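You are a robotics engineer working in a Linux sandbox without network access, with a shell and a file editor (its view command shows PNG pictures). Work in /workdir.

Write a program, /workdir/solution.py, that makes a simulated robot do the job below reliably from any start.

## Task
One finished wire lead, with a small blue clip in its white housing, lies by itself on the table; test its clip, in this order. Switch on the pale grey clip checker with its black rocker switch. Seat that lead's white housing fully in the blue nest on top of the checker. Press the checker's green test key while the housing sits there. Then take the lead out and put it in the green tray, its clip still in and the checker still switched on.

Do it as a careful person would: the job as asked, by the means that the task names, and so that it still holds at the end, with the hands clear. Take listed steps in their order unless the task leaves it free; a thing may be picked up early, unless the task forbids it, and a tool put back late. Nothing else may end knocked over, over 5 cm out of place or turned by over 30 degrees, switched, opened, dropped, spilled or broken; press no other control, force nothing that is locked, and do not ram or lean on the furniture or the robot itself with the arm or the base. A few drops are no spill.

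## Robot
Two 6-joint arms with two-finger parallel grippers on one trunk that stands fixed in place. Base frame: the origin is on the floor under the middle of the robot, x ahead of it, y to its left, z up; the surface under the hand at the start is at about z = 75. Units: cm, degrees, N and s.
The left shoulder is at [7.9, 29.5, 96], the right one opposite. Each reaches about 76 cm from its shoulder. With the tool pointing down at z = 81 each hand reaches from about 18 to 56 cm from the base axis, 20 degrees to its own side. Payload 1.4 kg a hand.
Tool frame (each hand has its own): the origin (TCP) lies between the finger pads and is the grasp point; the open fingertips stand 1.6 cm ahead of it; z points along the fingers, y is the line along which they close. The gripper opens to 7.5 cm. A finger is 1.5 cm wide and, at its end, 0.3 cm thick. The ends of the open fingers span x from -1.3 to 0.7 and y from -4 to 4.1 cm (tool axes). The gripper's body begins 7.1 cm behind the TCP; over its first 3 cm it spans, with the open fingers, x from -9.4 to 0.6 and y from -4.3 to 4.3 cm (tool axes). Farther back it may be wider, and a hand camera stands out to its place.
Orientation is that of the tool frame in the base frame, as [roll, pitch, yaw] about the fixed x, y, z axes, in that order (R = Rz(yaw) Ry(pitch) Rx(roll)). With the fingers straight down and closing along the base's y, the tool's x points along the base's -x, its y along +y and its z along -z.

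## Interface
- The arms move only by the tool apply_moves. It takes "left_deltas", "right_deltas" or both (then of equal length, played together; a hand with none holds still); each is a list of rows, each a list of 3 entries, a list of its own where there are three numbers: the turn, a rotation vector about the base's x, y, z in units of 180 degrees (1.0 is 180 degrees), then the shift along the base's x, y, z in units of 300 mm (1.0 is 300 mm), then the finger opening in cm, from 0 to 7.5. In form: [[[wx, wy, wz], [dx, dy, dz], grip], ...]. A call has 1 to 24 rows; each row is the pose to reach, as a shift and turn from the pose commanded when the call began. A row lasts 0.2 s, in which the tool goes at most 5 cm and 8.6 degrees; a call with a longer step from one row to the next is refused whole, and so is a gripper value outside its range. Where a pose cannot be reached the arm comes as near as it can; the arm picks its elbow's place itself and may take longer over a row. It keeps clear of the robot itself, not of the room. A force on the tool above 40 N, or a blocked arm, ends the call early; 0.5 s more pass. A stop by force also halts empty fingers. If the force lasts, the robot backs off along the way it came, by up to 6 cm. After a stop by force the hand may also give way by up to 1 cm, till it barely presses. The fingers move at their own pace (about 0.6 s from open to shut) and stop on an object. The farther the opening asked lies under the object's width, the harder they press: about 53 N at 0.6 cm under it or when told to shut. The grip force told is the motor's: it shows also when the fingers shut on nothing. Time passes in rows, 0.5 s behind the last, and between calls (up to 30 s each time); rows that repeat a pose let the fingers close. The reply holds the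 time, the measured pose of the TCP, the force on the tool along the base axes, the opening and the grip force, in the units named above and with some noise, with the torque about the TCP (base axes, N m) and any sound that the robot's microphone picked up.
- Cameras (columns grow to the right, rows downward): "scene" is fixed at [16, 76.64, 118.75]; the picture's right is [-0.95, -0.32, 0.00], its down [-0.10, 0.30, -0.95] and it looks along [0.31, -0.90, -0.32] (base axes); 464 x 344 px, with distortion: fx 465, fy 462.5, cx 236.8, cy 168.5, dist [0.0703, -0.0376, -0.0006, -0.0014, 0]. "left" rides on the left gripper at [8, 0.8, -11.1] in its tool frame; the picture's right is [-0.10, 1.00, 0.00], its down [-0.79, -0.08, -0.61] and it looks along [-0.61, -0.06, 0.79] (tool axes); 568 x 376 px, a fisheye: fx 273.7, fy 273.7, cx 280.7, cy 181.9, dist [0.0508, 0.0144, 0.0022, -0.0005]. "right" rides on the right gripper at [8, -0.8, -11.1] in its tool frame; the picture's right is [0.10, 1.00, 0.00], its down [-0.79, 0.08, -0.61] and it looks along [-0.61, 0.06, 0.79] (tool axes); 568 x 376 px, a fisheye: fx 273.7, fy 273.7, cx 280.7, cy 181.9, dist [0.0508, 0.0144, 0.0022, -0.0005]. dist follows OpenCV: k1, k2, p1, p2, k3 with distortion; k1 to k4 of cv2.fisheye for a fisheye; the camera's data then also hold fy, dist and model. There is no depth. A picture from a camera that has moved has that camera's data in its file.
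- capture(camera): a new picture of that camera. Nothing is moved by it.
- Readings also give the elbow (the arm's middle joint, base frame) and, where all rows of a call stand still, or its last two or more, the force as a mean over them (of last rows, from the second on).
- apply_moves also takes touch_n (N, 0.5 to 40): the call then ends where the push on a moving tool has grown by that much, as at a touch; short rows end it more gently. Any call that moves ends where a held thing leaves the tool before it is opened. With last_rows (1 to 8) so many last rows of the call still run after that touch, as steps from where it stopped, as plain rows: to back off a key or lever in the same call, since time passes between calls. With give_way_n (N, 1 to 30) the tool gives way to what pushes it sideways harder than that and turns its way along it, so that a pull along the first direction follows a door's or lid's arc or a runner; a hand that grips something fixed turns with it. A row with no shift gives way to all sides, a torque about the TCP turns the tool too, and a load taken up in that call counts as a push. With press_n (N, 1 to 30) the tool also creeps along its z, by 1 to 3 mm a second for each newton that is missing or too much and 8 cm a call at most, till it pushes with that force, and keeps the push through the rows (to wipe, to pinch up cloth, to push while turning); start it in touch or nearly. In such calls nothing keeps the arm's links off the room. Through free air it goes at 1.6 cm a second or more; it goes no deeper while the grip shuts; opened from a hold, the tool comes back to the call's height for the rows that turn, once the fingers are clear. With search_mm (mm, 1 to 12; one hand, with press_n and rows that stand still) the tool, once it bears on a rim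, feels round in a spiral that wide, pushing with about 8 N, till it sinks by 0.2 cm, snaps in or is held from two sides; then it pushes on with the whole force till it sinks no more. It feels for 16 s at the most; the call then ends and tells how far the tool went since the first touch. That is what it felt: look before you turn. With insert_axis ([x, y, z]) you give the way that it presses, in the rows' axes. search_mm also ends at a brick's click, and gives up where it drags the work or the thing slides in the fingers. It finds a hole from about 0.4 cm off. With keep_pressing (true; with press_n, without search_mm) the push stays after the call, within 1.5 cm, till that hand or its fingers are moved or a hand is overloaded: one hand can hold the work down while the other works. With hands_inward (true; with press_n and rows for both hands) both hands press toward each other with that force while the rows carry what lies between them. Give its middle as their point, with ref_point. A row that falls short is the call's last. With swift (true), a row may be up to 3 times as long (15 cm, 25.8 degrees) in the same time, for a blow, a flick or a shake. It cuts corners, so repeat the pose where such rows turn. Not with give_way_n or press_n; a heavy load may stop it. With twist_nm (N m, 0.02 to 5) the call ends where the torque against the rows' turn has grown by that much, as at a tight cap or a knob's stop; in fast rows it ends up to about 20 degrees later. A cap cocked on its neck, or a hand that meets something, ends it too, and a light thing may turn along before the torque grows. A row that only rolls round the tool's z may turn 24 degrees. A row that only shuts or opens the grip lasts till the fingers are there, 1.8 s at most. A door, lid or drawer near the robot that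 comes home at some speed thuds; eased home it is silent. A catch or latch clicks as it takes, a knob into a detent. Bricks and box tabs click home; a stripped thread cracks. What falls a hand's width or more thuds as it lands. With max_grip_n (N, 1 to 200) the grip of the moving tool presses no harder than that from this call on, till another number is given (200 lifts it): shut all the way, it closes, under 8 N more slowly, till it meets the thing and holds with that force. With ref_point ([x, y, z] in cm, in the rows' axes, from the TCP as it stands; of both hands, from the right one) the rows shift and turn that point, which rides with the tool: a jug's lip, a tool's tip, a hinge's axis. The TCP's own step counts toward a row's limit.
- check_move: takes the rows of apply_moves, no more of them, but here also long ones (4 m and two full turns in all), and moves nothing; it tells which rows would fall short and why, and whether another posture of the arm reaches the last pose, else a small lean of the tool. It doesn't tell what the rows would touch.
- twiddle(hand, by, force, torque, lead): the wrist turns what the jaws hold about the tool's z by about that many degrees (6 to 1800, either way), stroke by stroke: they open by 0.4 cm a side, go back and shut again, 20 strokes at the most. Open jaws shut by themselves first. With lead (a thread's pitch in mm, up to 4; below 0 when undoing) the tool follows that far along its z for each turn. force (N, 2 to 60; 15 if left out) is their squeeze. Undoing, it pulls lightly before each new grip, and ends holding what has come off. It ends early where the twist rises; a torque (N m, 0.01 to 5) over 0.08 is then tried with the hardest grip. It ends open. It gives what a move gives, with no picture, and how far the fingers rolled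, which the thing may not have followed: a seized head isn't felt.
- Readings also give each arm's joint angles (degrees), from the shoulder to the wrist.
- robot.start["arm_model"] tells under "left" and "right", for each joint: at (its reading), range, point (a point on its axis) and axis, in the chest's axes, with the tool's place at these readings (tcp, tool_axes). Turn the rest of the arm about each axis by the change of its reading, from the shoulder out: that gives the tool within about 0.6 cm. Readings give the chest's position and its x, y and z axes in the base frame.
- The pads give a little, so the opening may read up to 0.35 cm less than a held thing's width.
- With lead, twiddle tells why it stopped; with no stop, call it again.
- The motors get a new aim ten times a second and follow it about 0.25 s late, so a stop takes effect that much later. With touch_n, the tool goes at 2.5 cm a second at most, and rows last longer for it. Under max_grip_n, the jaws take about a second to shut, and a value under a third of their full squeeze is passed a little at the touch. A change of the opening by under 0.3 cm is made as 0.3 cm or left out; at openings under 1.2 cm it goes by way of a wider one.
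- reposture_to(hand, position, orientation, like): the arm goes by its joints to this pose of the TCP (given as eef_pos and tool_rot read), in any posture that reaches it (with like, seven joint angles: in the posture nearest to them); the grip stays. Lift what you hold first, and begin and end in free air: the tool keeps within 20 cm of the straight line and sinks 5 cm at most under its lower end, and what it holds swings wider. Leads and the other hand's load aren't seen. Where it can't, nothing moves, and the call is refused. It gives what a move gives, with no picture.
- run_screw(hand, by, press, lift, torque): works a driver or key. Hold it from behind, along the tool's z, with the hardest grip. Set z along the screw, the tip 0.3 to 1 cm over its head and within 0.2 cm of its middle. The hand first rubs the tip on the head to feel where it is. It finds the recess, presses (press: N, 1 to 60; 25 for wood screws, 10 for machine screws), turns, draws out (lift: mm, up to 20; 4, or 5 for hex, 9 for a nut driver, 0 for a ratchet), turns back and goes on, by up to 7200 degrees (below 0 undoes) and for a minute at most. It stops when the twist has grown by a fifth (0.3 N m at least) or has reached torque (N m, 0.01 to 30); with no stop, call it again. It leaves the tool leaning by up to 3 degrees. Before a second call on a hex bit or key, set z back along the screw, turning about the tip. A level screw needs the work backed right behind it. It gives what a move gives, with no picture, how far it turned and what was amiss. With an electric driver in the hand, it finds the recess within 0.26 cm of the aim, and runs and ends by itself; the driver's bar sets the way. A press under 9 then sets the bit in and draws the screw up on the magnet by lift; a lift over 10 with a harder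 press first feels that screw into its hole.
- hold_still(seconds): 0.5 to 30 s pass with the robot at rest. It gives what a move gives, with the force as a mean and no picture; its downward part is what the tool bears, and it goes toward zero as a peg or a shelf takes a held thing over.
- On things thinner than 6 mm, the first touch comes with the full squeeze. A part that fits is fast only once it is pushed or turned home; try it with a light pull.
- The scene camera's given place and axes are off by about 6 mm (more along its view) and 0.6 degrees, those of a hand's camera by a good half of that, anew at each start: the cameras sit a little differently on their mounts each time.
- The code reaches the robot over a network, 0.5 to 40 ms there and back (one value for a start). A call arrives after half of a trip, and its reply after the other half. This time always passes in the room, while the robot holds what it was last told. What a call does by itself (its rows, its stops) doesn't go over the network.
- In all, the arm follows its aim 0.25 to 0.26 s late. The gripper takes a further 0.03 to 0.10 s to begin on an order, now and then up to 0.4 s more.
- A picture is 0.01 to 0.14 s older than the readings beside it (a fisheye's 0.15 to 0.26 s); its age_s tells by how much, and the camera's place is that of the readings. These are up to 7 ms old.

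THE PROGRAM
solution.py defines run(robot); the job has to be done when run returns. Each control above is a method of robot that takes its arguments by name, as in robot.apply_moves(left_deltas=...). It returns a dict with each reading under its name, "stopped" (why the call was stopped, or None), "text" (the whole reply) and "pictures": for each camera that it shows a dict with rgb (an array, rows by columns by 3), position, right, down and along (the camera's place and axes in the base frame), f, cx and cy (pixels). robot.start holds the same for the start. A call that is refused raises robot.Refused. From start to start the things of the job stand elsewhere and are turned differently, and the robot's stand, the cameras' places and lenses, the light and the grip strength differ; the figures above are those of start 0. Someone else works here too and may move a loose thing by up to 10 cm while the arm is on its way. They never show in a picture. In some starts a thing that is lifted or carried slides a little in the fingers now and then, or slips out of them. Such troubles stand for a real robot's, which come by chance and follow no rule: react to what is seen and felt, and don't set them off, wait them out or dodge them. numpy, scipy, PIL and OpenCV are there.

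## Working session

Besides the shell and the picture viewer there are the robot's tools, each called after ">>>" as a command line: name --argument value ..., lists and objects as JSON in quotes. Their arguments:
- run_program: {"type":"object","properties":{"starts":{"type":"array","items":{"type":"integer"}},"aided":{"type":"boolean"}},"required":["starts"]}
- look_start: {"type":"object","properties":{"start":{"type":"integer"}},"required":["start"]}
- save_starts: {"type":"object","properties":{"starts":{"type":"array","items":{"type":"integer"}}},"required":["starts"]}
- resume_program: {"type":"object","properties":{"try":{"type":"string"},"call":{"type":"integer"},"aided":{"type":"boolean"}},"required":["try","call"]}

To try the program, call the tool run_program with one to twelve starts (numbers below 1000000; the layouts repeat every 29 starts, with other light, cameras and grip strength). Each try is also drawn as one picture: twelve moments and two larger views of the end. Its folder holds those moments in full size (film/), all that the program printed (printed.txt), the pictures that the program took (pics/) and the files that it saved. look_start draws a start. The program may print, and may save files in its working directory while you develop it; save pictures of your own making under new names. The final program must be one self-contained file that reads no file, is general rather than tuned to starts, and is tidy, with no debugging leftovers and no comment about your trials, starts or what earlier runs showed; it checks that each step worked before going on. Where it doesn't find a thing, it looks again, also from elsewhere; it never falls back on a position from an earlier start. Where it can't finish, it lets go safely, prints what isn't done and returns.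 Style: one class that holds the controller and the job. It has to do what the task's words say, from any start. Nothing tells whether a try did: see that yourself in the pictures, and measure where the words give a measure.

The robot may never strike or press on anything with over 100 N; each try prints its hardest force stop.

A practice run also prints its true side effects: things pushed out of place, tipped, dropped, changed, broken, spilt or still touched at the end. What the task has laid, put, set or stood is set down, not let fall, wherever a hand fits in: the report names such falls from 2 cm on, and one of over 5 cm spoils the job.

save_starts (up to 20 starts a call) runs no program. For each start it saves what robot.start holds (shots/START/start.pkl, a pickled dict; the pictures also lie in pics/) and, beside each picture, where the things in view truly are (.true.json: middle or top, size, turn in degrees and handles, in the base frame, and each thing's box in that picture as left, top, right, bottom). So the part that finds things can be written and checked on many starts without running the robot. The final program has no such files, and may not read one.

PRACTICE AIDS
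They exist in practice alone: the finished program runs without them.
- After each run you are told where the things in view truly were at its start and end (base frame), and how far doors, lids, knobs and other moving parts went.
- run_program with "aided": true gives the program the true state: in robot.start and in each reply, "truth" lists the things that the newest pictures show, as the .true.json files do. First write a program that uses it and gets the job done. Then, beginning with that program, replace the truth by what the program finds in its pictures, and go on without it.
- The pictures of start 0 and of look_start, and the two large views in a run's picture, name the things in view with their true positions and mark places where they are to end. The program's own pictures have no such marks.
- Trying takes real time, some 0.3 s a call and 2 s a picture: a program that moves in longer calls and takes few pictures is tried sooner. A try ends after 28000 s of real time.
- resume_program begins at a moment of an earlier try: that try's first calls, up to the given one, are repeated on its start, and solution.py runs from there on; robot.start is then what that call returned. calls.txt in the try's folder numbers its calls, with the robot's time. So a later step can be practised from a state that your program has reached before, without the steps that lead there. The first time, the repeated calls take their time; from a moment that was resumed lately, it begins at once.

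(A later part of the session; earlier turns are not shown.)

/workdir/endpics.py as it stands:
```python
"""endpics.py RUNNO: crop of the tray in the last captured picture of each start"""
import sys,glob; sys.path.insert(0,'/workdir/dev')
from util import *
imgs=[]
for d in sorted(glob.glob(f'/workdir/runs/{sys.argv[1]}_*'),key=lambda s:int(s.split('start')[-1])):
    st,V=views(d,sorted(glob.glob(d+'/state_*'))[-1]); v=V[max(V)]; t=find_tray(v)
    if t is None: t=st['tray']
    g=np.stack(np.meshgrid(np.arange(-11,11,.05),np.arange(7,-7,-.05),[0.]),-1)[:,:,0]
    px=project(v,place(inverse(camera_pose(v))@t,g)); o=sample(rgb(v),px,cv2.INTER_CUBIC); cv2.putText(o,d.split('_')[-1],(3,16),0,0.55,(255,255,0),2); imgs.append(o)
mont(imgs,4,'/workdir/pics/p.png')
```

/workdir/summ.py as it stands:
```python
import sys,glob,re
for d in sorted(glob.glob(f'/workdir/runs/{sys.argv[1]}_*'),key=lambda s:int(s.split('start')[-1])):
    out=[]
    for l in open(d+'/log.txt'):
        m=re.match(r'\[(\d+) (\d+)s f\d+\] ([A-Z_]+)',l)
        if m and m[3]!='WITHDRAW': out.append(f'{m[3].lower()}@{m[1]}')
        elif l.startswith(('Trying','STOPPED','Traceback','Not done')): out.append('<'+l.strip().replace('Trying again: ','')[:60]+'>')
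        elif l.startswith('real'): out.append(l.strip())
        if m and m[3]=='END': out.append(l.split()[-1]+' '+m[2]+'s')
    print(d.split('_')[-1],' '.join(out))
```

```bash
cd /workdir; python3 summ.py 019; cat runs/019_start24/log.txt | tail -50; python3 endpics.py 019
```

```text
start14 survey@36 switch_on@46 pick_up@58 hand_over@70 seat@82 test@93 take_out@103 put_in_tray@113 end@114 True 221s real time 473
start15 survey@37 switch_on@47 pick_up@59 hand_over@72 seat@90 test@104 take_out@116 <the left arm cannot reach> put_in_tray@129 end@130 True 234s real time 501
start16 survey@34 switch_on@45 pick_up@57 hand_over@69 seat@80 test@90 take_out@101 put_in_tray@111 end@112 True 213s real time 479
start18 survey@36 switch_on@46 pick_up@59 hand_over@71 seat@82 test@92 take_out@102 put_in_tray@112 end@113 True 210s real time 449
start19 survey@35 switch_on@46 pick_up@63 hand_over@82 seat@95 test@107 take_out@119 put_in_tray@129 end@130 True 226s real time 507
start20 survey@34 switch_on@49 pick_up@67 hand_over@85 seat@101 test@111 take_out@123 put_in_tray@133 end@134 True 235s real time 527
start21 survey@35 switch_on@45 pick_up@58 hand_over@70 seat@88 test@103 take_out@114 put_in_tray@125 end@126 True 225s real time 489
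start22 survey@38 switch_on@48 pick_up@60 hand_over@72 seat@85 test@95 take_out@105 put_in_tray@115 end@116 True 217s real time 487
start23 survey@37 switch_on@47 pick_up@61 hand_over@73 seat@87 test@98 take_out@108 put_in_tray@118 end@119 True 225s real time 479
start24 survey@36 switch_on@53 pick_up@85 hand_over@99 seat@113 test@124 take_out@134 <the right arm cannot reach> <the right arm cannot reach> <the right arm cannot reach> <the right arm cannot reach> <the right arm cannot reach> <the right arm cannot reach> <the right arm cannot reach> end@156 False 271s real time 614
start25 survey@39 switch_on@49 pick_up@61 hand_over@76 seat@87 test@97 take_out@108 put_in_tray@118 end@119 True 230s real time 509
start26 survey@36 switch_on@49 pick_up@62 hand_over@75 seat@87 test@103 take_out@120 put_in_tray@137 end@138 True 238s real time 526
[102 178s f37]   held [-0.04  0.01 -0.05 -0.11  0.06 -0.2 ] ([65.3, 0.3, 88.4], -91.0, 10, None)
[104 180s f38]   checker [68.97 -1.36 80.9 ] [ 0.  -0.2 -0.7]
[104 180s f39]   held [-0.    0.01  0.01 -0.2   0.04 -0.09] ([66.9, -0.4, 83.9], -91.0, 11, None)
[108 184s f39]   settled [0.03 0.02 0.12]
[109 186s f39]   pushed [ 0.4   0.3  -0.13] [-8.0, -3.4, 1.9]
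[110 189s f39]   pushed [ 0.38 -0.1  -1.31] [8.0, 4.9, 0.0]
[111 192s f39]   pushed [ 0.27  0.26 -1.25] [3.1, 2.1, 0.5]
[113 195s f39] SEAT {'power'} ([67.7, -0.4, 80.6], -90.0, 0, None)
[115 197s f40]   checker [68.8  -1.37 80.91] [ 0.   0.4 -0.7]
[118 200s f41]   checker [69.02 -1.35 80.85] [ 0.  -0.4 -1. ]
[120 202s f41]   settled [-0.07  0.07  0.11]
[121 204s f41]   pushed [-4.15 -3.15 -1.24] [-6.1, -3.9, 5.7]
[122 206s f41]   pushed [-4.04 -3.36  0.  ] [-2.1, -0.4, -1.8]
[124 208s f42]   checker [68.96 -1.03 80.86] [ 0.5 -0.4 -0.9]
[124 208s f42] TEST {'pass', 'power'} ([67.7, -0.4, 80.6], -90.0, 0, None)
[127 212s f43]   checker [68.89 -1.15 80.91] [ 0.1 -0.2 -0.8]
[129 213s f44]   checker [68.93 -1.33 80.87] [-0.2  0.  -0.9]
[131 216s f44]   settled [-0.04  0.03  0.07]
[132 217s f44]   grasped right 0.98 [-0.54  0.    0.22] ([67.7, -0.3, 80.6], -90.0, 1, None)
[134 221s f44] TAKE_OUT {'pass', 'power'} ([65.7, -0.6, 87.0], -90.0, 1, None)
[137 229s f45]   found green tray [61.02 12.51 75.81] [ 0.   0.  24.1]
[137 229s f45]   laying [-7.07 -1.15  2.43] [ 174.1   34.9 -178.6]
Trying again: the right arm cannot reach
[138 232s f45] WITHDRAW {'pass', 'power'} ([26.4, -31.6, 96.6], -89.0, 59, None)
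[140 235s f46]   found green tray [60.93 12.49 75.78] [ 0.   0.  24.3]
[140 235s f46]   laying [-7.07 -1.15  2.43] [ 174.1   34.9 -178.6]
Trying again: the right arm cannot reach
[141 239s f46] WITHDRAW {'pass', 'power'} ([26.4, -31.6, 96.6], -89.0, 59, None)
[143 242s f47]   found green tray [60.97 12.5  75.86] [ 0.   0.  24.4]
[143 242s f47]   laying [-7.07 -1.15  2.43] [ 174.1   34.9 -178.6]
Trying again: the right arm cannot reach
[144 245s f47] WITHDRAW {'pass', 'power'} ([26.3, -31.6, 96.6], -89.0, 59, None)
[146 248s f48]   found green tray [60.99 12.51 75.84] [ 0.   0.  24.3]
[146 248s f48]   laying [-7.07 -1.15  2.43] [ 174.1   34.9 -178.6]
Trying again: the right arm cannot reach
[147 252s f48] WITHDRAW {'pass', 'power'} ([26.3, -31.6, 96.6], -89.0, 59, None)
[149 254s f49]   found green tray [60.97 12.51 75.82] [ 0.   0.  24.3]
[149 254s f49]   laying [-7.07 -1.15  2.43] [ 174.1   34.9 -178.6]
Trying again: the right arm cannot reach
[150 258s f49] WITHDRAW {'pass', 'power'} ([26.3, -31.6, 96.6], -89.0, 59, None)
[152 261s f50]   found green tray [61.02 12.49 75.85] [ 0.   0.  24.3]
[152 261s f50]   laying [-7.07 -1.15  2.43] [ 174.1   34.9 -178.6]
Trying again: the right arm cannot reach
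[153 264s f50] WITHDRAW {'pass', 'power'} ([26.3, -31.6, 96.6], -89.0, 59, None)
[155 267s f51]   found green tray [60.92 12.55 75.86] [ 0.   0.  24.3]
[155 267s f51]   laying [-7.07 -1.15  2.43] [ 174.1   34.9 -178.6]
Trying again: the right arm cannot reach
[156 271s f51] WITHDRAW {'pass', 'power'} ([26.3, -31.6, 96.6], -90.0, 59, None)
[156 271s f51] END False
real time 614
```

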